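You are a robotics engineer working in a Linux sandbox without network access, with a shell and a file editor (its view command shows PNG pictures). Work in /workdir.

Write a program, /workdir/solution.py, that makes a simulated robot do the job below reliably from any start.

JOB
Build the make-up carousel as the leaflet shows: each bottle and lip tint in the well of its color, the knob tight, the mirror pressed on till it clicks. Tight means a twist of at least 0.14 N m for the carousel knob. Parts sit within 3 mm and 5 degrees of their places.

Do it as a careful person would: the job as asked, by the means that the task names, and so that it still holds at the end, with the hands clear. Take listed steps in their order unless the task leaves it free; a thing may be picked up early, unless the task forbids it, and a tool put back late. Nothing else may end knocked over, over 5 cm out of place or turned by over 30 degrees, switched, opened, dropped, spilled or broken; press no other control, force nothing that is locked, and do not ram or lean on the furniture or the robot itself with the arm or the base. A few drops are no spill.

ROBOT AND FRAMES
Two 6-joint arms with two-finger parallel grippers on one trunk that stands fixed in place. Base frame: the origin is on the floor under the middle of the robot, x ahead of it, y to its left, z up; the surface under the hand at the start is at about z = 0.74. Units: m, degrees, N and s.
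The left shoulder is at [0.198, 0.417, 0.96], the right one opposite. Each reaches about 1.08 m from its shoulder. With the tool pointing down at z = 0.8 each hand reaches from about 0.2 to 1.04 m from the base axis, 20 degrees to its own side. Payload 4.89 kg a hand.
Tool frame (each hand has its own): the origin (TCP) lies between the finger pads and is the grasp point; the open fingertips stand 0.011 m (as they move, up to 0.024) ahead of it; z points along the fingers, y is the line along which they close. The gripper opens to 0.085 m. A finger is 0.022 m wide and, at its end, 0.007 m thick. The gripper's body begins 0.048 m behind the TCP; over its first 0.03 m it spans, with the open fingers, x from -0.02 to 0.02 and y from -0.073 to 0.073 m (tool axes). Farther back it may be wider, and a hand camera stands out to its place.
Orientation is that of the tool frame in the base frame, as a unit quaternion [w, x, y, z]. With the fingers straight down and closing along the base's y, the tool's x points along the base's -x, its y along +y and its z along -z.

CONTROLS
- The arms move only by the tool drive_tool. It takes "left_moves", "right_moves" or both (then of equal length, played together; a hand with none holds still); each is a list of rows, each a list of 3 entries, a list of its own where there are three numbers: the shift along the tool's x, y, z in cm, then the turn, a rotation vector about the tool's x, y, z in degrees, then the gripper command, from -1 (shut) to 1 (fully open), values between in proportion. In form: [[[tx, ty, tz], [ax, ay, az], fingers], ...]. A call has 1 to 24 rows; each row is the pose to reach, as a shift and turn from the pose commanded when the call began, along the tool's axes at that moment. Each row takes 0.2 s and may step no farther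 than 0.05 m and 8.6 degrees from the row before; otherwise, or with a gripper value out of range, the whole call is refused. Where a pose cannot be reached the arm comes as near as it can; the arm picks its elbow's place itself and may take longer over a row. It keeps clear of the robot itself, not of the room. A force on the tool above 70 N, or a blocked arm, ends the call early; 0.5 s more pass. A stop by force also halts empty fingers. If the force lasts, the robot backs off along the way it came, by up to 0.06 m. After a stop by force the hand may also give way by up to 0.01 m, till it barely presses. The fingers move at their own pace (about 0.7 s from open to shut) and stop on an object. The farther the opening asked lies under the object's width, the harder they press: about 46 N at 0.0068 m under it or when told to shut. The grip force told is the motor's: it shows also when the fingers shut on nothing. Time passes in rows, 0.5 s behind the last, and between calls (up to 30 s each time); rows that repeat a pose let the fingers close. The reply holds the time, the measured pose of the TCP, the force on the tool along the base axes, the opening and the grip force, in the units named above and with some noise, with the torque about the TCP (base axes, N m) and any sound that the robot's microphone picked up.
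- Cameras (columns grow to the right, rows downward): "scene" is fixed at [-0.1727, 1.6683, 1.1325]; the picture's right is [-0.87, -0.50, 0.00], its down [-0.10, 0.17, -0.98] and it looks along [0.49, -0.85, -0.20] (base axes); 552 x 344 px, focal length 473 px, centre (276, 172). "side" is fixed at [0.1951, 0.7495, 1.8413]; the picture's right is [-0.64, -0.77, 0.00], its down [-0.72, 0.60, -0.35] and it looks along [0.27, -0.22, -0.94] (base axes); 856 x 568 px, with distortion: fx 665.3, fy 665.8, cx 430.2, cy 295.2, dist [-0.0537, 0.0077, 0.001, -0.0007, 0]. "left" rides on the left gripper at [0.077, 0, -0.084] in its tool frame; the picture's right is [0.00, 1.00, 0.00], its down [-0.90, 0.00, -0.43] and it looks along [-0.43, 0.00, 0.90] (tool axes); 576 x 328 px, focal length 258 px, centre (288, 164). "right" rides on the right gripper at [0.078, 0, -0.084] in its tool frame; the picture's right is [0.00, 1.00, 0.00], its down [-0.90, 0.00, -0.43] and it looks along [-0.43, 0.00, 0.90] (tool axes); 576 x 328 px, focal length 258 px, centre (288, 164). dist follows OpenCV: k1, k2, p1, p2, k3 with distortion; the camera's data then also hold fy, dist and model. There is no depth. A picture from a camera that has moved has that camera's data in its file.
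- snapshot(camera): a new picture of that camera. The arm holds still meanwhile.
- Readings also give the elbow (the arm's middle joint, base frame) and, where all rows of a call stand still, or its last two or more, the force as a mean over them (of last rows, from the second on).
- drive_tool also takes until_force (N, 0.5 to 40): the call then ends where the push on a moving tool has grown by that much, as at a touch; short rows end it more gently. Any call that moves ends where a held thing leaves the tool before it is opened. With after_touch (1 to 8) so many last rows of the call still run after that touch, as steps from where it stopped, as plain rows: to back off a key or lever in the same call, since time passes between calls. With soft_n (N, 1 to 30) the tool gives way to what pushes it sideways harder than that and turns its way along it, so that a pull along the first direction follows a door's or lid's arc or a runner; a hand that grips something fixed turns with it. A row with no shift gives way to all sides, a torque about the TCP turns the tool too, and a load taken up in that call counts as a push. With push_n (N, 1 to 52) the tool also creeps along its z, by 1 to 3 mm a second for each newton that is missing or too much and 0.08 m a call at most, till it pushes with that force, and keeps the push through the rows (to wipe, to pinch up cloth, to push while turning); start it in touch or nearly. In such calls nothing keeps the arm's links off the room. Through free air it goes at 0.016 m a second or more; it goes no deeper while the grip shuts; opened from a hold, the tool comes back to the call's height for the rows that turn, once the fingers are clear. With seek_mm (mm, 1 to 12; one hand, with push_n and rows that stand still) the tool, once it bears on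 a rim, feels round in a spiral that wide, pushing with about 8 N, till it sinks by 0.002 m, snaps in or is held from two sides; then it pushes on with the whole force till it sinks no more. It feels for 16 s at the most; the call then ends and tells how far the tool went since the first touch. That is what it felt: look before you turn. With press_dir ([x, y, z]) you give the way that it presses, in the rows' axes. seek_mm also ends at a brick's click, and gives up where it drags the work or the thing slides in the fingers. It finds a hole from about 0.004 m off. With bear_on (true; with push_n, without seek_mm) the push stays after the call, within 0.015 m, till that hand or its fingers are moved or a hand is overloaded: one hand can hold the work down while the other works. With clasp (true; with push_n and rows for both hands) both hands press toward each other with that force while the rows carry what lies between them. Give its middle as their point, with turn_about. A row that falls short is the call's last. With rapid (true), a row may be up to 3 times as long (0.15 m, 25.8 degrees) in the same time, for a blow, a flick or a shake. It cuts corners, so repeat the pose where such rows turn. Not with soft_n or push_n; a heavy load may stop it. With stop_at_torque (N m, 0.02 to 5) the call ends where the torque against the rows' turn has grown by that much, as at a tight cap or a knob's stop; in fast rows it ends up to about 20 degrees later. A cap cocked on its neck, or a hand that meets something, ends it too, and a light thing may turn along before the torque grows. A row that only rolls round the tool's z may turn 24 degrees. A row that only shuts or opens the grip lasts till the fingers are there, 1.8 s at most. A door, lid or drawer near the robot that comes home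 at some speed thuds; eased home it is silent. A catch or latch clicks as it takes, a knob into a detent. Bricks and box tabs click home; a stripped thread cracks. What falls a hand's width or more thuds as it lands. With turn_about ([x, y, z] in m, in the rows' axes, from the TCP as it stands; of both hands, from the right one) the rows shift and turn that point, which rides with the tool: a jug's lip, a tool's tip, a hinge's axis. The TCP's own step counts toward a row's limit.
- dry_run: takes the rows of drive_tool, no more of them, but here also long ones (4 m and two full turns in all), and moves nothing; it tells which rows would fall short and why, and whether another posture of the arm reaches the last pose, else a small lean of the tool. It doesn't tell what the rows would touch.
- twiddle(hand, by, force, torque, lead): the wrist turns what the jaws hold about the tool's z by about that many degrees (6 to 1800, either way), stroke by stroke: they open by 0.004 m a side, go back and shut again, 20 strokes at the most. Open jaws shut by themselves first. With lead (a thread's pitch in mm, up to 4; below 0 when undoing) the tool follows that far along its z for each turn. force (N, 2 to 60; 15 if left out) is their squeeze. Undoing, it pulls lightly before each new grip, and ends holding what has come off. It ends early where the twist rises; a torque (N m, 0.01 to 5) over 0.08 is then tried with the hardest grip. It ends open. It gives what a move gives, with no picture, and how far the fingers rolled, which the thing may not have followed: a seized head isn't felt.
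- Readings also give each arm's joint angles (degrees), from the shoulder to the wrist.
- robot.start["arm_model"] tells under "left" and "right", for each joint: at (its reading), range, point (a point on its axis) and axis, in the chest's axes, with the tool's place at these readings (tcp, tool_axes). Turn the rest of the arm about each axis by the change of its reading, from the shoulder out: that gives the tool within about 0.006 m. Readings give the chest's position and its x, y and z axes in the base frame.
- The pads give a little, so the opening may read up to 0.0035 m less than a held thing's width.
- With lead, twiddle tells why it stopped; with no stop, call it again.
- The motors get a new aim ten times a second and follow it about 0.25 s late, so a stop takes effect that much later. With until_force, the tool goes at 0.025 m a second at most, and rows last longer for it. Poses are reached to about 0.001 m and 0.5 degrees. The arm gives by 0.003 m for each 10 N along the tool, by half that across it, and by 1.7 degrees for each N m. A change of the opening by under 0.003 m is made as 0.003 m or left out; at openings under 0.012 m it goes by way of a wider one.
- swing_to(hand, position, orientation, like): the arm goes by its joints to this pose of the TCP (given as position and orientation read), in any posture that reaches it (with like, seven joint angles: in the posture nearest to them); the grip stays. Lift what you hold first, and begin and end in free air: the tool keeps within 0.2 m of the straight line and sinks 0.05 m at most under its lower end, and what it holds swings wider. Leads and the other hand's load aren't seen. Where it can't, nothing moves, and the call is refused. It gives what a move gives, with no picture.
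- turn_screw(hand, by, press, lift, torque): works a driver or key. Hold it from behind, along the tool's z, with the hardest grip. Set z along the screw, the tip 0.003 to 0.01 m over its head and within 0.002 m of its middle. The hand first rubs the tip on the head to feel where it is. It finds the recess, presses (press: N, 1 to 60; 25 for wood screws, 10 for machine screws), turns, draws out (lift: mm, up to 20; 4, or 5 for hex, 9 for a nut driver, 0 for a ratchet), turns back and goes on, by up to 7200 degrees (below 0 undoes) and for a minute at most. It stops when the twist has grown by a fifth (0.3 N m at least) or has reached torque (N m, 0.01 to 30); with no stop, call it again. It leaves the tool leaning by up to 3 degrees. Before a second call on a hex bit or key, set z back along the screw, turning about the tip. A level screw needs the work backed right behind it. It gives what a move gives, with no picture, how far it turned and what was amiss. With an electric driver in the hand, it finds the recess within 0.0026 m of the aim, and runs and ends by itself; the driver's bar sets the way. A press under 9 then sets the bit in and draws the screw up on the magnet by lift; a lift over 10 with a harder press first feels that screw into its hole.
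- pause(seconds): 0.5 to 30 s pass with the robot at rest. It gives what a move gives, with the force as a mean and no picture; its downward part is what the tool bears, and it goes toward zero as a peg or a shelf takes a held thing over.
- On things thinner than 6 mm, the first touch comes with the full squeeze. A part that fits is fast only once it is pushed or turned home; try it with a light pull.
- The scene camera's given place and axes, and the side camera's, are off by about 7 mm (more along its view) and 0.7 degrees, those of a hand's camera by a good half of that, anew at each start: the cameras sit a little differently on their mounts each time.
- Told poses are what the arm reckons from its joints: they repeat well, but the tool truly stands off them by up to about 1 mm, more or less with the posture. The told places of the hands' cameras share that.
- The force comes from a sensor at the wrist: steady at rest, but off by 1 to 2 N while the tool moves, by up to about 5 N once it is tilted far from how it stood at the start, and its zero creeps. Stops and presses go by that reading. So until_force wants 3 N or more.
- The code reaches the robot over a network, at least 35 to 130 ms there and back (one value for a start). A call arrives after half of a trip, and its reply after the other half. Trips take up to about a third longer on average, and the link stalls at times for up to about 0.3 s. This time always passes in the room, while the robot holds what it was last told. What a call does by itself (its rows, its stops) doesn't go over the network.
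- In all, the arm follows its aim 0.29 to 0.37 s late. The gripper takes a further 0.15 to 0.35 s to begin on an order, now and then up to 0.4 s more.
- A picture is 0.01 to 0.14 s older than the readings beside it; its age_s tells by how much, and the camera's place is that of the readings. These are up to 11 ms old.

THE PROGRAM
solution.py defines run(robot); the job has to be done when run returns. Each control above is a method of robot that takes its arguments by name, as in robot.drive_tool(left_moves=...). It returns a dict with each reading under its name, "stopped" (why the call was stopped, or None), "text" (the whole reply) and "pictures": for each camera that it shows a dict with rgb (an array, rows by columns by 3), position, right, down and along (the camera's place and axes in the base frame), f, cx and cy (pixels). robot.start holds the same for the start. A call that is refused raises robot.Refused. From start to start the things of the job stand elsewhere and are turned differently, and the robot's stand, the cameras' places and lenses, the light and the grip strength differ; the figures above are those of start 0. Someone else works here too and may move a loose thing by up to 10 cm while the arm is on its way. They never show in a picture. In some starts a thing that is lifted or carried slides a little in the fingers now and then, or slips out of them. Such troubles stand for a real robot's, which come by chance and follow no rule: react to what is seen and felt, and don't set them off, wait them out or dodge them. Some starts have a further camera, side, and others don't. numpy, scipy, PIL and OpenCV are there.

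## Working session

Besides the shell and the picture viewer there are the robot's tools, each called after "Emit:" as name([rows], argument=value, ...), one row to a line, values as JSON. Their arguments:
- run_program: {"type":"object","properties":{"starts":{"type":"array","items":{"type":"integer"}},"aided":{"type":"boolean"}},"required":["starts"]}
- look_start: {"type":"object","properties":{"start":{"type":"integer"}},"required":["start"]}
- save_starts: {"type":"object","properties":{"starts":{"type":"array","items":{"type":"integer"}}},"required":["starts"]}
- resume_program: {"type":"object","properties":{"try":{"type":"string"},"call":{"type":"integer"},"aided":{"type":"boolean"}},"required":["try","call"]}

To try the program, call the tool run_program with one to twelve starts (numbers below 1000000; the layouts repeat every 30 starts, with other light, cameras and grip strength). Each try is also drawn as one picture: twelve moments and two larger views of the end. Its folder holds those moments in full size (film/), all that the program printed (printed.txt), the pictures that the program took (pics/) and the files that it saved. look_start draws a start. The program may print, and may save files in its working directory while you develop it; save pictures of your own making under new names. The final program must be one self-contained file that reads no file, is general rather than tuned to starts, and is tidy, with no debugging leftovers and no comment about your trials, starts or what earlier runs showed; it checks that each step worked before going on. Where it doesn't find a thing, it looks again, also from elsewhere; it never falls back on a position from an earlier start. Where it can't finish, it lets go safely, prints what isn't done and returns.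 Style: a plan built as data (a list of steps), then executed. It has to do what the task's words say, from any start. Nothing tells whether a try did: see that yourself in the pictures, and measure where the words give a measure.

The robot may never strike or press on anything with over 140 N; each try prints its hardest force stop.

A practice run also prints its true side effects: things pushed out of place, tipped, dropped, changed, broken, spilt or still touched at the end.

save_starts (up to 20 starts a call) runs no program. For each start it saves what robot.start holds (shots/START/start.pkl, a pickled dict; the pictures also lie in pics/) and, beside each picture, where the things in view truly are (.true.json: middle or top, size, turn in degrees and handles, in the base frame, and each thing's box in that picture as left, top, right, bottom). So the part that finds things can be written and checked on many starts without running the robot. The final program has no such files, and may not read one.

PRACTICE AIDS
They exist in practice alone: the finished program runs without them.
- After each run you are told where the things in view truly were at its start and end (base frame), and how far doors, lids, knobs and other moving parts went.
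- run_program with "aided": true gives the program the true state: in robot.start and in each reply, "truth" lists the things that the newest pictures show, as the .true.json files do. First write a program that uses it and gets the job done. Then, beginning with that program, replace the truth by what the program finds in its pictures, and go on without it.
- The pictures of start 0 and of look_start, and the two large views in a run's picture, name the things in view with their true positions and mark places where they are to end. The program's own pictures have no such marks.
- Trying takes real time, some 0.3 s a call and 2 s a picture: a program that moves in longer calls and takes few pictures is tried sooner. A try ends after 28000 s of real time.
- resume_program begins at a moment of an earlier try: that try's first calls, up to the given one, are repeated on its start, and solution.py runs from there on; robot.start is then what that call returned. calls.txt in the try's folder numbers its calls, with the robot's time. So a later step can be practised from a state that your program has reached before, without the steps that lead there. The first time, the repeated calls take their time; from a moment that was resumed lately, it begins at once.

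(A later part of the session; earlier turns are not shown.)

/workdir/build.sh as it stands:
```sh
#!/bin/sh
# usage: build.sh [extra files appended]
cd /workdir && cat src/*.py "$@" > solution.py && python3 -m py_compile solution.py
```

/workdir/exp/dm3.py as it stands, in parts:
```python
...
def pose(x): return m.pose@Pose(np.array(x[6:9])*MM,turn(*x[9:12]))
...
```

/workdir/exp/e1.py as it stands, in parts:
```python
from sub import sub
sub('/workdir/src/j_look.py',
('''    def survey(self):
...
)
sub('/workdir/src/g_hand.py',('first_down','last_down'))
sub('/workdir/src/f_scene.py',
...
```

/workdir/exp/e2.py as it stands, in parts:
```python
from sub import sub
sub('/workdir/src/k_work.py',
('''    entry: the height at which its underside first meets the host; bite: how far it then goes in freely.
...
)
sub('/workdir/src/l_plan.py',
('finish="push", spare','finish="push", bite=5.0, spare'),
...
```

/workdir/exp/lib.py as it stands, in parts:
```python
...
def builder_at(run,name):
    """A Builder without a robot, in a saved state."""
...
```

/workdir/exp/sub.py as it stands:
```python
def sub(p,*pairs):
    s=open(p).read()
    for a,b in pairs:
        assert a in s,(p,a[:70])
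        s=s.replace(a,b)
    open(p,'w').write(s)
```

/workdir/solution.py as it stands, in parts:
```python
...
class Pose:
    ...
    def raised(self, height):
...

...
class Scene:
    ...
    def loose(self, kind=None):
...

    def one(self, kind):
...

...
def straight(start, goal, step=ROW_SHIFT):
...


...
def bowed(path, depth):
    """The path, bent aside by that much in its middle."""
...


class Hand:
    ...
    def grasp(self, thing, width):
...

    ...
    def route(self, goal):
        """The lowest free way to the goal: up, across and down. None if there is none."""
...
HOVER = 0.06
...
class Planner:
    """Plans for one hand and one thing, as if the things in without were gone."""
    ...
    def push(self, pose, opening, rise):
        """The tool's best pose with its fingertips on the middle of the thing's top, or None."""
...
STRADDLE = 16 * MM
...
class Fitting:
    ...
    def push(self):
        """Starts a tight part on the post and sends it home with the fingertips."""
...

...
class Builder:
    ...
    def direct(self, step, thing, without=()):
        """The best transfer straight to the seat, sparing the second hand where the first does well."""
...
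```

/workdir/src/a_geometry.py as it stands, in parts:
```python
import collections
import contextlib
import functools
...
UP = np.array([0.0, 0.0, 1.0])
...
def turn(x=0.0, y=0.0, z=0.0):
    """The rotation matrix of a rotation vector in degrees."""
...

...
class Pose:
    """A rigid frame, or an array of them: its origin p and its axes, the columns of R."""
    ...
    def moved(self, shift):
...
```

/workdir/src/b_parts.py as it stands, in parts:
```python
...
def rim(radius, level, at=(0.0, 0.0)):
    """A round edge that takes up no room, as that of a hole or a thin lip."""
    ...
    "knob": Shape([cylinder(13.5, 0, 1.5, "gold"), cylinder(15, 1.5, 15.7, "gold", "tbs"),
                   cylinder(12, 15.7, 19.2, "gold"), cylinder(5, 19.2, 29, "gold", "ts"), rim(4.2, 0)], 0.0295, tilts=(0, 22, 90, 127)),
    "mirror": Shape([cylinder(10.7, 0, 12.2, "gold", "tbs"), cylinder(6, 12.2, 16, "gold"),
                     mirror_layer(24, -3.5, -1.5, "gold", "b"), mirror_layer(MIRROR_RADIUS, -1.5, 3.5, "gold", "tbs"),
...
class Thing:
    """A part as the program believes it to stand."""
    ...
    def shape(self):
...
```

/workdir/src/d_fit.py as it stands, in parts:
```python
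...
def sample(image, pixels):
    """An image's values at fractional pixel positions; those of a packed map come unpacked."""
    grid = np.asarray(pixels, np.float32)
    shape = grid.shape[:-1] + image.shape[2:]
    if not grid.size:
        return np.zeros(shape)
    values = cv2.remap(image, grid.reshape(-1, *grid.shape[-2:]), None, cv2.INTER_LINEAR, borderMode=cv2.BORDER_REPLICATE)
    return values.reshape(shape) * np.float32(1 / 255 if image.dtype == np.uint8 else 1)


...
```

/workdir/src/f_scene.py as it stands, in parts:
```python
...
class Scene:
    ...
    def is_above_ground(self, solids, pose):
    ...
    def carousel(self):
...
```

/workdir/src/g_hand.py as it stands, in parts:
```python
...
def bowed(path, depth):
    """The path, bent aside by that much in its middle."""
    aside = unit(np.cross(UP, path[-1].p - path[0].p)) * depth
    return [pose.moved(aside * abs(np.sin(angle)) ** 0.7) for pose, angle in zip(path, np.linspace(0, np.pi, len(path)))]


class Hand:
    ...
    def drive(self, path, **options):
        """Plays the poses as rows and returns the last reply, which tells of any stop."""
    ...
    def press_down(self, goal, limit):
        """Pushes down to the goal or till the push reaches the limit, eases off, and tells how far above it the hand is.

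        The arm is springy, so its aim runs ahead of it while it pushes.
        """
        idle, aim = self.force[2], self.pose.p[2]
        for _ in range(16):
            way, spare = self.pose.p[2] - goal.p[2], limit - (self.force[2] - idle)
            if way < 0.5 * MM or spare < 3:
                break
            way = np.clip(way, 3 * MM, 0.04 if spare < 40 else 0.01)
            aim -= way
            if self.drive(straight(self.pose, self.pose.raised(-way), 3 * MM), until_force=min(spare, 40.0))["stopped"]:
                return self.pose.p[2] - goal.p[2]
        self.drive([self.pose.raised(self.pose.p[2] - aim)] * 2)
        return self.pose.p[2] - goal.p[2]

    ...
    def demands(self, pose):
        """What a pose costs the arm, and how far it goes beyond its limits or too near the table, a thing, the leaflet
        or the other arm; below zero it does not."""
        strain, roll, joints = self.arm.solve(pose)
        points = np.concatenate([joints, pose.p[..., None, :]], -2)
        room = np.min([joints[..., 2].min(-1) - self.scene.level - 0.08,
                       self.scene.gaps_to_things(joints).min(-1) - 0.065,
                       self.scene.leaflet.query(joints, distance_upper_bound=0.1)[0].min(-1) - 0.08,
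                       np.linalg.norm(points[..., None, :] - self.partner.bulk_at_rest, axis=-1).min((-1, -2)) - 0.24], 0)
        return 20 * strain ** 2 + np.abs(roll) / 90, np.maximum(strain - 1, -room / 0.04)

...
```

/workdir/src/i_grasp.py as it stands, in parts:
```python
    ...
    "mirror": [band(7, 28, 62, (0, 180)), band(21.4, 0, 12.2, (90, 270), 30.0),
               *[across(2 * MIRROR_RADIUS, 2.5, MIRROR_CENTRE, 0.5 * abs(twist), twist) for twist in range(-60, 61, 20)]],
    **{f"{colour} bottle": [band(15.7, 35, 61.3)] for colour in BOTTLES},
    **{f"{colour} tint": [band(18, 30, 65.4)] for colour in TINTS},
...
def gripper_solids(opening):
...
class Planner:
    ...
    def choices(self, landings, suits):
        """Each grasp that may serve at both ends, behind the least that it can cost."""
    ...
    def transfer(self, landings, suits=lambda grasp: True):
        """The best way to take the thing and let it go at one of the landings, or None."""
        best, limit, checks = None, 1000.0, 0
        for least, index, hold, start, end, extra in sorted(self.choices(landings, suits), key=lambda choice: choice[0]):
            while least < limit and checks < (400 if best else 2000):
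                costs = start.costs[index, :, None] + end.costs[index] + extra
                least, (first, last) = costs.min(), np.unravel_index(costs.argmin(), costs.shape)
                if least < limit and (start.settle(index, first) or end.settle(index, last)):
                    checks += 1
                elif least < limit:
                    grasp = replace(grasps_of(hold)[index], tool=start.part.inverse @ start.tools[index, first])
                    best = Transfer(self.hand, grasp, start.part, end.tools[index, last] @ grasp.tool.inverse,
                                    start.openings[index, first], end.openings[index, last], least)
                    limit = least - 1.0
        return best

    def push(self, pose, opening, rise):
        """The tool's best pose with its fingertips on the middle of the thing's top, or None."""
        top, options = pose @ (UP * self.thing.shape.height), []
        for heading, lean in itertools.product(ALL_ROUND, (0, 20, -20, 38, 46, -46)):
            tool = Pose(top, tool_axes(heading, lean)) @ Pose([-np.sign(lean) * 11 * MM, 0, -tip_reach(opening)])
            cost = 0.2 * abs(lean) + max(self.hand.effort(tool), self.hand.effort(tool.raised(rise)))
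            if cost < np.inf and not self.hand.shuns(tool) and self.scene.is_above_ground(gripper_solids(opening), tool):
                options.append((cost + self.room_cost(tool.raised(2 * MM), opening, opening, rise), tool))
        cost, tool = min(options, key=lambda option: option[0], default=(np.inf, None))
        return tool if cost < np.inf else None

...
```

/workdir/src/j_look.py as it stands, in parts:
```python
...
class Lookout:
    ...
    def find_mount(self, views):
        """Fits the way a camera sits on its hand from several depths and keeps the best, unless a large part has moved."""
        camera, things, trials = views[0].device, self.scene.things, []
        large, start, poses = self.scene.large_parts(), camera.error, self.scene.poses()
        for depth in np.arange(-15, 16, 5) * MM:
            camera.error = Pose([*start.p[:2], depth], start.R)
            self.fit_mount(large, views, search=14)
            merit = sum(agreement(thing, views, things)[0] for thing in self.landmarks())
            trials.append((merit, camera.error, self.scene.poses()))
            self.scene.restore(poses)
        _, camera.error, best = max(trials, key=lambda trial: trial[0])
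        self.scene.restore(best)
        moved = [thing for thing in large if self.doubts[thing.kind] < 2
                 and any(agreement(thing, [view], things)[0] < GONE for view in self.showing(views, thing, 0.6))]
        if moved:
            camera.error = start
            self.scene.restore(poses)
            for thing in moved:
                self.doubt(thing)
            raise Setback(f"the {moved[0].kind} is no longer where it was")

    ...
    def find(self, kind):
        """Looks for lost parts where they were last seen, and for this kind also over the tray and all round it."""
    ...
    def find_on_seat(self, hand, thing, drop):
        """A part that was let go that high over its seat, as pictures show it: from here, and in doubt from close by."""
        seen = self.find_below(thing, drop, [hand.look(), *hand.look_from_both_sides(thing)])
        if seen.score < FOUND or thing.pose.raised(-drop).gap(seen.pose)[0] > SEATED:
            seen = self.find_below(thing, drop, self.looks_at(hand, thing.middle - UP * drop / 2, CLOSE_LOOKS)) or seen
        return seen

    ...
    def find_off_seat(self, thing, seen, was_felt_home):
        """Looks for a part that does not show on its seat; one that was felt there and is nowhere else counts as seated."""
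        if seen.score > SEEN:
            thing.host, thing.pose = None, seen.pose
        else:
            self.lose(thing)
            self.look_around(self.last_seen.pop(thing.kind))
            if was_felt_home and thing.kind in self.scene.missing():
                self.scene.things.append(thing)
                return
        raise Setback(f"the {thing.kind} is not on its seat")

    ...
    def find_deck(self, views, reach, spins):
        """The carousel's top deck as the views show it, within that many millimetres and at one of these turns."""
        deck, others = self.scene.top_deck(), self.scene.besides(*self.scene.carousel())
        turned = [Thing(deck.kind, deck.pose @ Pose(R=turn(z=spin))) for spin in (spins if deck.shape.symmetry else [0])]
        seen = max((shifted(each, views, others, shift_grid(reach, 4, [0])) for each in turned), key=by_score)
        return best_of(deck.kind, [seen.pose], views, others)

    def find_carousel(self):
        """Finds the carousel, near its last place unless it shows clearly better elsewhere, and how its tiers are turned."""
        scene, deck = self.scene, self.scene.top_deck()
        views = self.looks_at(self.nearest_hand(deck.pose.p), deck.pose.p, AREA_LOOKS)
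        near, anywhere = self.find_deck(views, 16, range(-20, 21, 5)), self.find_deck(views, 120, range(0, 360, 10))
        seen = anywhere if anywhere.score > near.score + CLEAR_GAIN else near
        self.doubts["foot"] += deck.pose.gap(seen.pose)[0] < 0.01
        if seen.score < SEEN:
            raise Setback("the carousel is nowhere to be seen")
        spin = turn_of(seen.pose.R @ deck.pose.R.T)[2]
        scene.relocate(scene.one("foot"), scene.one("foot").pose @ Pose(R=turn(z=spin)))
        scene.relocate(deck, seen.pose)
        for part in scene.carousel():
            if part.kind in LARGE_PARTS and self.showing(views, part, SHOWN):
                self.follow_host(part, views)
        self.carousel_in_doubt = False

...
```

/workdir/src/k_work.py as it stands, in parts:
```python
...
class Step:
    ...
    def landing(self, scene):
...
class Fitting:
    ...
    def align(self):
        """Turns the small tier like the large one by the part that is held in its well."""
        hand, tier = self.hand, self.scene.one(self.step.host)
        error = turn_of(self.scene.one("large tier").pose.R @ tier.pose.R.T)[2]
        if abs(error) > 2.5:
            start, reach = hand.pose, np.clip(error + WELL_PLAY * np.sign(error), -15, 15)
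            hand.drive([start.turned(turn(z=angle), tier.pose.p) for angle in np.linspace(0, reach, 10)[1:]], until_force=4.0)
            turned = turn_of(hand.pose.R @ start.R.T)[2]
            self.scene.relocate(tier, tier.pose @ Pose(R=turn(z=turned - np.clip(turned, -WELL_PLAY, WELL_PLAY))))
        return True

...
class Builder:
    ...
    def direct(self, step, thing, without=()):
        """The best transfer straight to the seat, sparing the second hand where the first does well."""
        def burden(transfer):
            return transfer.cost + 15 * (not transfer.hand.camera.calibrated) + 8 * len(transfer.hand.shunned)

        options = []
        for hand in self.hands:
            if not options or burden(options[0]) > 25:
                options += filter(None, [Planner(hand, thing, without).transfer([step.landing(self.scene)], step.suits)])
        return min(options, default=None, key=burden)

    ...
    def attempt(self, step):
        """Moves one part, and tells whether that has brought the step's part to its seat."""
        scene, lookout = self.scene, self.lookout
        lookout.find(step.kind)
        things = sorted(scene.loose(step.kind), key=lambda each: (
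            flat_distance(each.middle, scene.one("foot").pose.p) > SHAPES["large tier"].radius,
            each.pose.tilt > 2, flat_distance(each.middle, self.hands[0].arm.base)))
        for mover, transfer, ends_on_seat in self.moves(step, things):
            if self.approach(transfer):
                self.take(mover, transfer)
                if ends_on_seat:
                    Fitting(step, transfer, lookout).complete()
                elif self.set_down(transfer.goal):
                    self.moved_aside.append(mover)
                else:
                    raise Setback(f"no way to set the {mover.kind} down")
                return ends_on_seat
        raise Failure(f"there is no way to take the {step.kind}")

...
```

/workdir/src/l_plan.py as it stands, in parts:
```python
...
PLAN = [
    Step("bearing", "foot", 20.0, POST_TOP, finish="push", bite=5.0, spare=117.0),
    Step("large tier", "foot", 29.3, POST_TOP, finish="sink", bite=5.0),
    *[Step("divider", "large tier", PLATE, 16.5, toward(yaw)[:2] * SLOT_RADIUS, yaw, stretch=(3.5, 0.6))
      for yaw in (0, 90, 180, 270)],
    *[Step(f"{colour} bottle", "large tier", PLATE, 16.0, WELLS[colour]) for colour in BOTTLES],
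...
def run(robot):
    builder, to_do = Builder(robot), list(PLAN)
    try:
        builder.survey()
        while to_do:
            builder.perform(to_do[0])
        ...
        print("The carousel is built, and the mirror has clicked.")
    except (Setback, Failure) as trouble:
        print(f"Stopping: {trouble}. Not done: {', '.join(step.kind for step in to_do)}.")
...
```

```bash
cd /workdir/exp && python3 - <<'E'
from sub import sub
S='/workdir/src/'
sub(S+'a_geometry.py',('import collections\n','''"""Builds the make-up carousel.

The cameras on the hands find the tray and the parts by fitting models of the parts to their pictures. PLAN, at the end
of this file, lists the leaflet's steps. For each of them a grasp and a free way are planned, the part is put in by
sight and touch, and the result is checked before the next step begins.
"""

import collections
'''))
sub(S+'b_parts.py',('rim(4.2, 0)], 0.0295, tilts=(0, 22, 90, 127)),','rim(4.2, 0)],\n                  0.0295, tilts=(0, 22, 90, 127)),'))
sub(S+'d_fit.py',('cv2.INTER_LINEAR, borderMode=cv2.BORDER_REPLICATE)','cv2.INTER_LINEAR,\n                       borderMode=cv2.BORDER_REPLICATE)'))
sub(S+'g_hand.py',
('''    return [pose.moved(aside * abs(np.sin(angle)) ** 0.7) for pose, angle in zip(path, np.linspace(0, np.pi, len(path)))]''',
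'''    shares = np.abs(np.sin(np.linspace(0, np.pi, len(path)))) ** 0.7
    return [pose.moved(aside * share) for pose, share in zip(path, shares)]'''),
('Pushes down to the goal or till the push reaches the limit, eases off, and tells how far above it the hand is.','Pushes down to the goal or up to the limit of force, eases off, and tells how far above it the hand is.'),
('''        points = np.concatenate([joints, pose.p[..., None, :]], -2)
''','''        to_partner = np.concatenate([joints, pose.p[..., None, :]], -2)[..., None, :] - self.partner.bulk_at_rest
'''),
('np.linalg.norm(points[..., None, :] - self.partner.bulk_at_rest, axis=-1)','np.linalg.norm(to_partner, axis=-1)'))
sub(S+'i_grasp.py',
('0.5 * abs(twist), twist) for twist in range(-60, 61, 20)]],','0.5 * abs(twist), twist)\n                 for twist in range(-60, 61, 20)]],'),
('''        for least, index, hold, start, end, extra in sorted(self.choices(landings, suits), key=lambda choice: choice[0]):
''','''        choices = sorted(self.choices(landings, suits), key=lambda choice: choice[0])
        for least, index, hold, start, end, extra in choices:
'''),
('''        top, options = pose @ (UP * self.thing.shape.height), []
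''','''        top, gripper, options = pose @ (UP * self.thing.shape.height), gripper_solids(opening), []
'''),
('self.scene.is_above_ground(gripper_solids(opening), tool):\n                options','self.scene.is_above_ground(gripper, tool):\n                options'))
sub(S+'j_look.py',
('"""Fits the way a camera sits on its hand from several depths and keeps the best, unless a large part has moved."""','"""Fits how a camera sits on its hand from several depths and keeps the best, unless a large part has moved."""'),
('"""A part that was let go that high over its seat, as pictures show it: from here, and in doubt from close by."""','"""A part let go that high over its seat, as pictures show it: from here, and in doubt from close by."""'),
('"""Looks for a part that does not show on its seat; one that was felt there and is nowhere else counts as seated."""','"""Looks for a part that does not show on its seat; one that was felt there and is nowhere else is seated."""'),
('''        turned = [Thing(deck.kind, deck.pose @ Pose(R=turn(z=spin))) for spin in (spins if deck.shape.symmetry else [0])]
''','''        spins = spins if deck.shape.symmetry else [0]
        turned = [Thing(deck.kind, deck.pose @ Pose(R=turn(z=spin))) for spin in spins]
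'''),
('"""Finds the carousel, near its last place unless it shows clearly better elsewhere, and how its tiers are turned."""','"""Finds the carousel, near its last place unless it shows clearly better elsewhere, and its tiers\' turns."""'))
sub(S+'k_work.py',
('''            hand.drive([start.turned(turn(z=angle), tier.pose.p) for angle in np.linspace(0, reach, 10)[1:]], until_force=4.0)
''','''            arc = [start.turned(turn(z=angle), tier.pose.p) for angle in np.linspace(0, reach, 10)[1:]]
            hand.drive(arc, until_force=4.0)
'''),
('''        options = []
        for hand in self.hands:
''','''        landings, options = [step.landing(self.scene)], []
        for hand in self.hands:
'''),
('transfer([step.landing(self.scene)], step.suits)])','transfer(landings, step.suits)])'),
('''        lookout.find(step.kind)
''','''        for kind in ("foot", step.kind):
            lookout.find(kind)
'''))
E
cd ..; awk 'length>120{print FILENAME":"FNR": "$0}' src/*.py; ./build.sh; sed -n 1,62p src/h_search.py; sed -n '/^def agreement/,/^def fitted_upright/p' src/h_search.py; sed -n '/^def search/,$p' src/h_search.py
```

```text
# ---------------------------------------------------------------------------
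# Finding the tray and the parts in pictures
# ---------------------------------------------------------------------------

SEARCH_PITCH = 3 * MM
TRAY_BORDER = 5.5 * MM
FOUND, SURE = 0.48, 0.68
# About how high over a large part's underside a thing that has fallen onto it comes to lie.
DECK_LEVELS = {"foot": 22 * MM, "large tier": 12 * MM, "small tier": 12 * MM}


def painted(views, points, paint):
    """The mean over the views of a paint at these points, and how many views show each."""
    total, count = np.zeros((2, *points.shape[:-1]))
    for view in views:
        pixels = view.project(points)
        shown = view.contains(pixels) & (sample(view.uncovered(), pixels) > 0.99)
        total += shown * sample(view.paint(paint), pixels)
        count += shown
    return total / np.maximum(count, 1), count


def largest_patch(mask, least):
    labels, count = ndimage.label(ndimage.binary_opening(mask, iterations=3))
    sizes = np.bincount(labels.ravel())[1:]
    return labels == sizes.argmax() + 1 if count and sizes.max() > least else None


def find_tray(views, level):
    """The tray's frame (y away from the robot) and half sizes, and whether all of it was seen."""
    pitch = 0.003
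    grid = level_grid(Pose([0.7, 0.0, level], turn(z=20)), (0.8, 1.2), pitch)
    purple, seen = painted(views, grid, "tray")
    region = largest_patch(purple > 0.45, 0.01 / pitch ** 2)
    if region is None:
        return None
    centre, size, angle = cv2.minAreaRect(grid[region][:, :2].astype(np.float32))
    if size[0] < size[1]:
        size, angle = size[::-1], angle + 90
    if toward(angle + 90)[:2] @ centre < 0:
        angle += 180
    tray, half = Pose([*centre, level], turn(z=angle)), np.array(size) / 2 + TRAY_BORDER
    around = (np.abs((tray.inverse @ grid)[..., :2]) < half + 0.02).all(-1)
    return tray, half, (seen[around] > 0).mean() > 0.95


def find_leaflet(scene, views):
    """The ends of the leaflet's lower edge; if it isn't seen, all the room behind the tray."""
    pitch, (half_length, half_depth) = 0.003, scene.tray_half
    behind = scene.tray @ Pose([0.0, half_depth + 0.14, -TRAY_THICKNESS])
    grid = level_grid(behind, (half_length + 0.1, 0.13), pitch)
    white = ndimage.binary_closing(painted(views, grid, "steel")[0] > 0.55, iterations=3)
    region = largest_patch(white, 0.008 / pitch ** 2)
    if region is not None:
        hull = cv2.convexHull((behind.inverse @ grid[region])[:, :2].astype(np.float32))
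        corners = np.pad(cv2.approxPolyDP(hull, 0.008, True)[:, 0], ((0, 0), (0, 1)))
        left, right = max(zip(corners, np.roll(corners, -1, 0)), key=lambda side: side[1][0] - side[0][0])
        if right[0] - left[0] > 0.3:
            return behind @ np.array([left + 0.02 * unit(left - right), right + 0.02 * unit(right - left)])
    return behind @ np.array([[-half_length, -0.12, 0.0], [half_length, -0.12, 0.0]])


def agreement(thing, views, others, shifts=np.zeros((1, 3))):
    """How well the pictures bear out the thing's edges and paints, from 0 to 1, for each shift."""
    around = [other.placed for other in others if other is not thing]
    solids = Solids(thing.placed)
    (support, spill), paints = np.zeros((2, 2, len(shifts))), collections.defaultdict(float)
    for view in views:
        edges = outline(view, thing, around, 3.0 if len(shifts) == 1 else 4.5)
        if len(edges.points) < 8 or edges.share < 0.25:
            continue
        moves = view.project(thing.middle + shifts) - view.project(thing.middle)
        support += view.edge_support(edges, moves)
        inner = view.pixels_around(thing, 12)
        pixels = np.vstack([inner, edges.pixels + 2.5 * edges.normals, edges.pixels - 2.5 * edges.normals])
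        depth, index = solids.cast(view.camera.p, view.rays(pixels))
        shown = depth < in_the_way(view, thing, around).cast(view.camera.p, view.rays(pixels), MM)[0]
        hit, count = np.isfinite(depth)[len(inner):], len(edges.pixels)
        spilt = ~hit & np.roll(hit, count)
        names = np.array([piece.paint for piece in solids.pieces])[index]
        for name in set(names[shown]) - {""}:
            paints[name] += tally(view.paint(name), pixels[shown & (names == name)], moves)
            beside = pixels[len(inner):][spilt & (np.roll(names[len(inner):], count) == name)]
            spill += tally(view.paint(name), beside, moves)
    if not paints:
        return np.zeros(len(shifts))
    sums, counts = np.swapaxes(list(paints.values()), 0, 1)
    colour = np.minimum(np.average(sums / counts, 0, counts ** 0.5) / 0.7, 1.0) * (1 - 0.6 * spill[0] / (spill[1] + 1))
    return (support[0] / support[1]) ** 0.7 * colour ** 0.5


def by_score(thing):
    return thing.score


def shift_grid(reach, pitch, heights):
    ticks = np.arange(-reach, reach + pitch / 2, pitch)
    return np.stack(np.meshgrid(ticks, ticks, heights), -1).reshape(-1, 3) * MM


def shifted(thing, views, others, shifts):
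    scores = agreement(thing, views, others, shifts)
    return Thing(thing.kind, thing.pose.moved(shifts[scores.argmax()]), scores.max())


def fitted(thing, views, others):
    thing = Thing(thing.kind, thing.pose)
    fit([thing], [resting_tie(thing, views)], views, others, reaches=(2.5, 2, 2, 1.5))
    thing.score = agreement(thing, views, others)[0]
    return thing


def fitted_upright(thing, views, others):
def search(scene, views, kinds, known, region=None, least=FOUND, deck=None):
    """The things of these kinds that the views show beside the known ones, and their stands."""
    volume, found = PaintVolume(scene, views, known, region, deck), []
    candidates = {kind: [] for kind in kinds}
    for kind, things in candidates.items():
        forms = [f"{kind} on {STANDS[kind][0]}", kind] if kind in STANDS and not deck else [kind]
        for form, stance in [(form, stance) for form in forms for stance in SHAPES[form].stances()]:
            for poses in volume.seeds(form, stance, kinds.count(kind) + 3):
                if sum(thing.score > SURE for thing in things) >= kinds.count(kind):
                    break
                if not any(overlap(Thing(form, poses[0]), other) for other in known):
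                    things.append(best_of(form, poses, views, known))
    wanted = list(kinds)
    ranked = sorted(((kind, thing) for kind, things in candidates.items() for thing in things),
                    key=lambda pair: -pair[1].score - 0.05 * (pair[0] != pair[1].kind))
    for kind, thing in ranked:
        if kind in wanted and thing.score > 0.7 * least and not any(overlap(thing, other) for other in found):
            wanted.remove(kind)
            found.append(thing)
    for index, thing in enumerate(found if len(found) > 1 else []):
        found[index] = best_of(thing.kind, [thing.pose], views, known + found[:index] + found[index + 1:])
    return [part for thing in found if thing.score > least for part in off_stand(thing)]


def off_stand(thing):
    kind, _, stand = thing.kind.partition(" on ")
    if not stand:
        return [thing]
    return [Thing(kind, thing.pose @ Pose(UP * STANDS[kind][1]), thing.score), Thing(stand, thing.pose)]
```

```bash
cd /workdir/exp && python3 - <<'E'
from sub import sub
sub('/workdir/src/l_plan.py',('except (Setback, Failure) as trouble:','except Exception as trouble:'))
E
cd /workdir && ./build.sh && cp solution.py old/solution_050.py && rm -rf old/src_050 && cp -r src old/src_050 && tail -14 solution.py; df -h /workdir | tail -1; cd exp; export OMP_NUM_THREADS=1; python3 - <<'E'
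from lib import *
b=builder_at('049_start140','cp06'); t=b.scene.loose('red bottle')[0]; tr=b.direct(PLAN[6],t); print(tr.cost,tr.hand.side)
h=tr.hand; print(len(h.route((tr.source@tr.grasp.tool).raised(HOVER))), len(bowed(straight(h.pose,h.rest),0.1)))
print(Planner(h,b.scene.one('bearing')).push(Pose(b.scene.one('foot').pose.p+UP*0.17),STRADDLE,0.05) is not None)
E
```

```text
]


def run(robot):
    builder, to_do = Builder(robot), list(PLAN)
    try:
        builder.survey()
        while to_do:
            builder.perform(to_do[0])
            to_do.pop(0)
        print("The carousel is built, and the mirror has clicked.")
    except Exception as trouble:
        print(f"Stopping: {trouble}. Not done: {', '.join(step.kind for step in to_do)}.")
    builder.clear_hands()
/dev/vda        252G  4.6G   77G   6% /
0.07730916611523088 left
7 20
True
```

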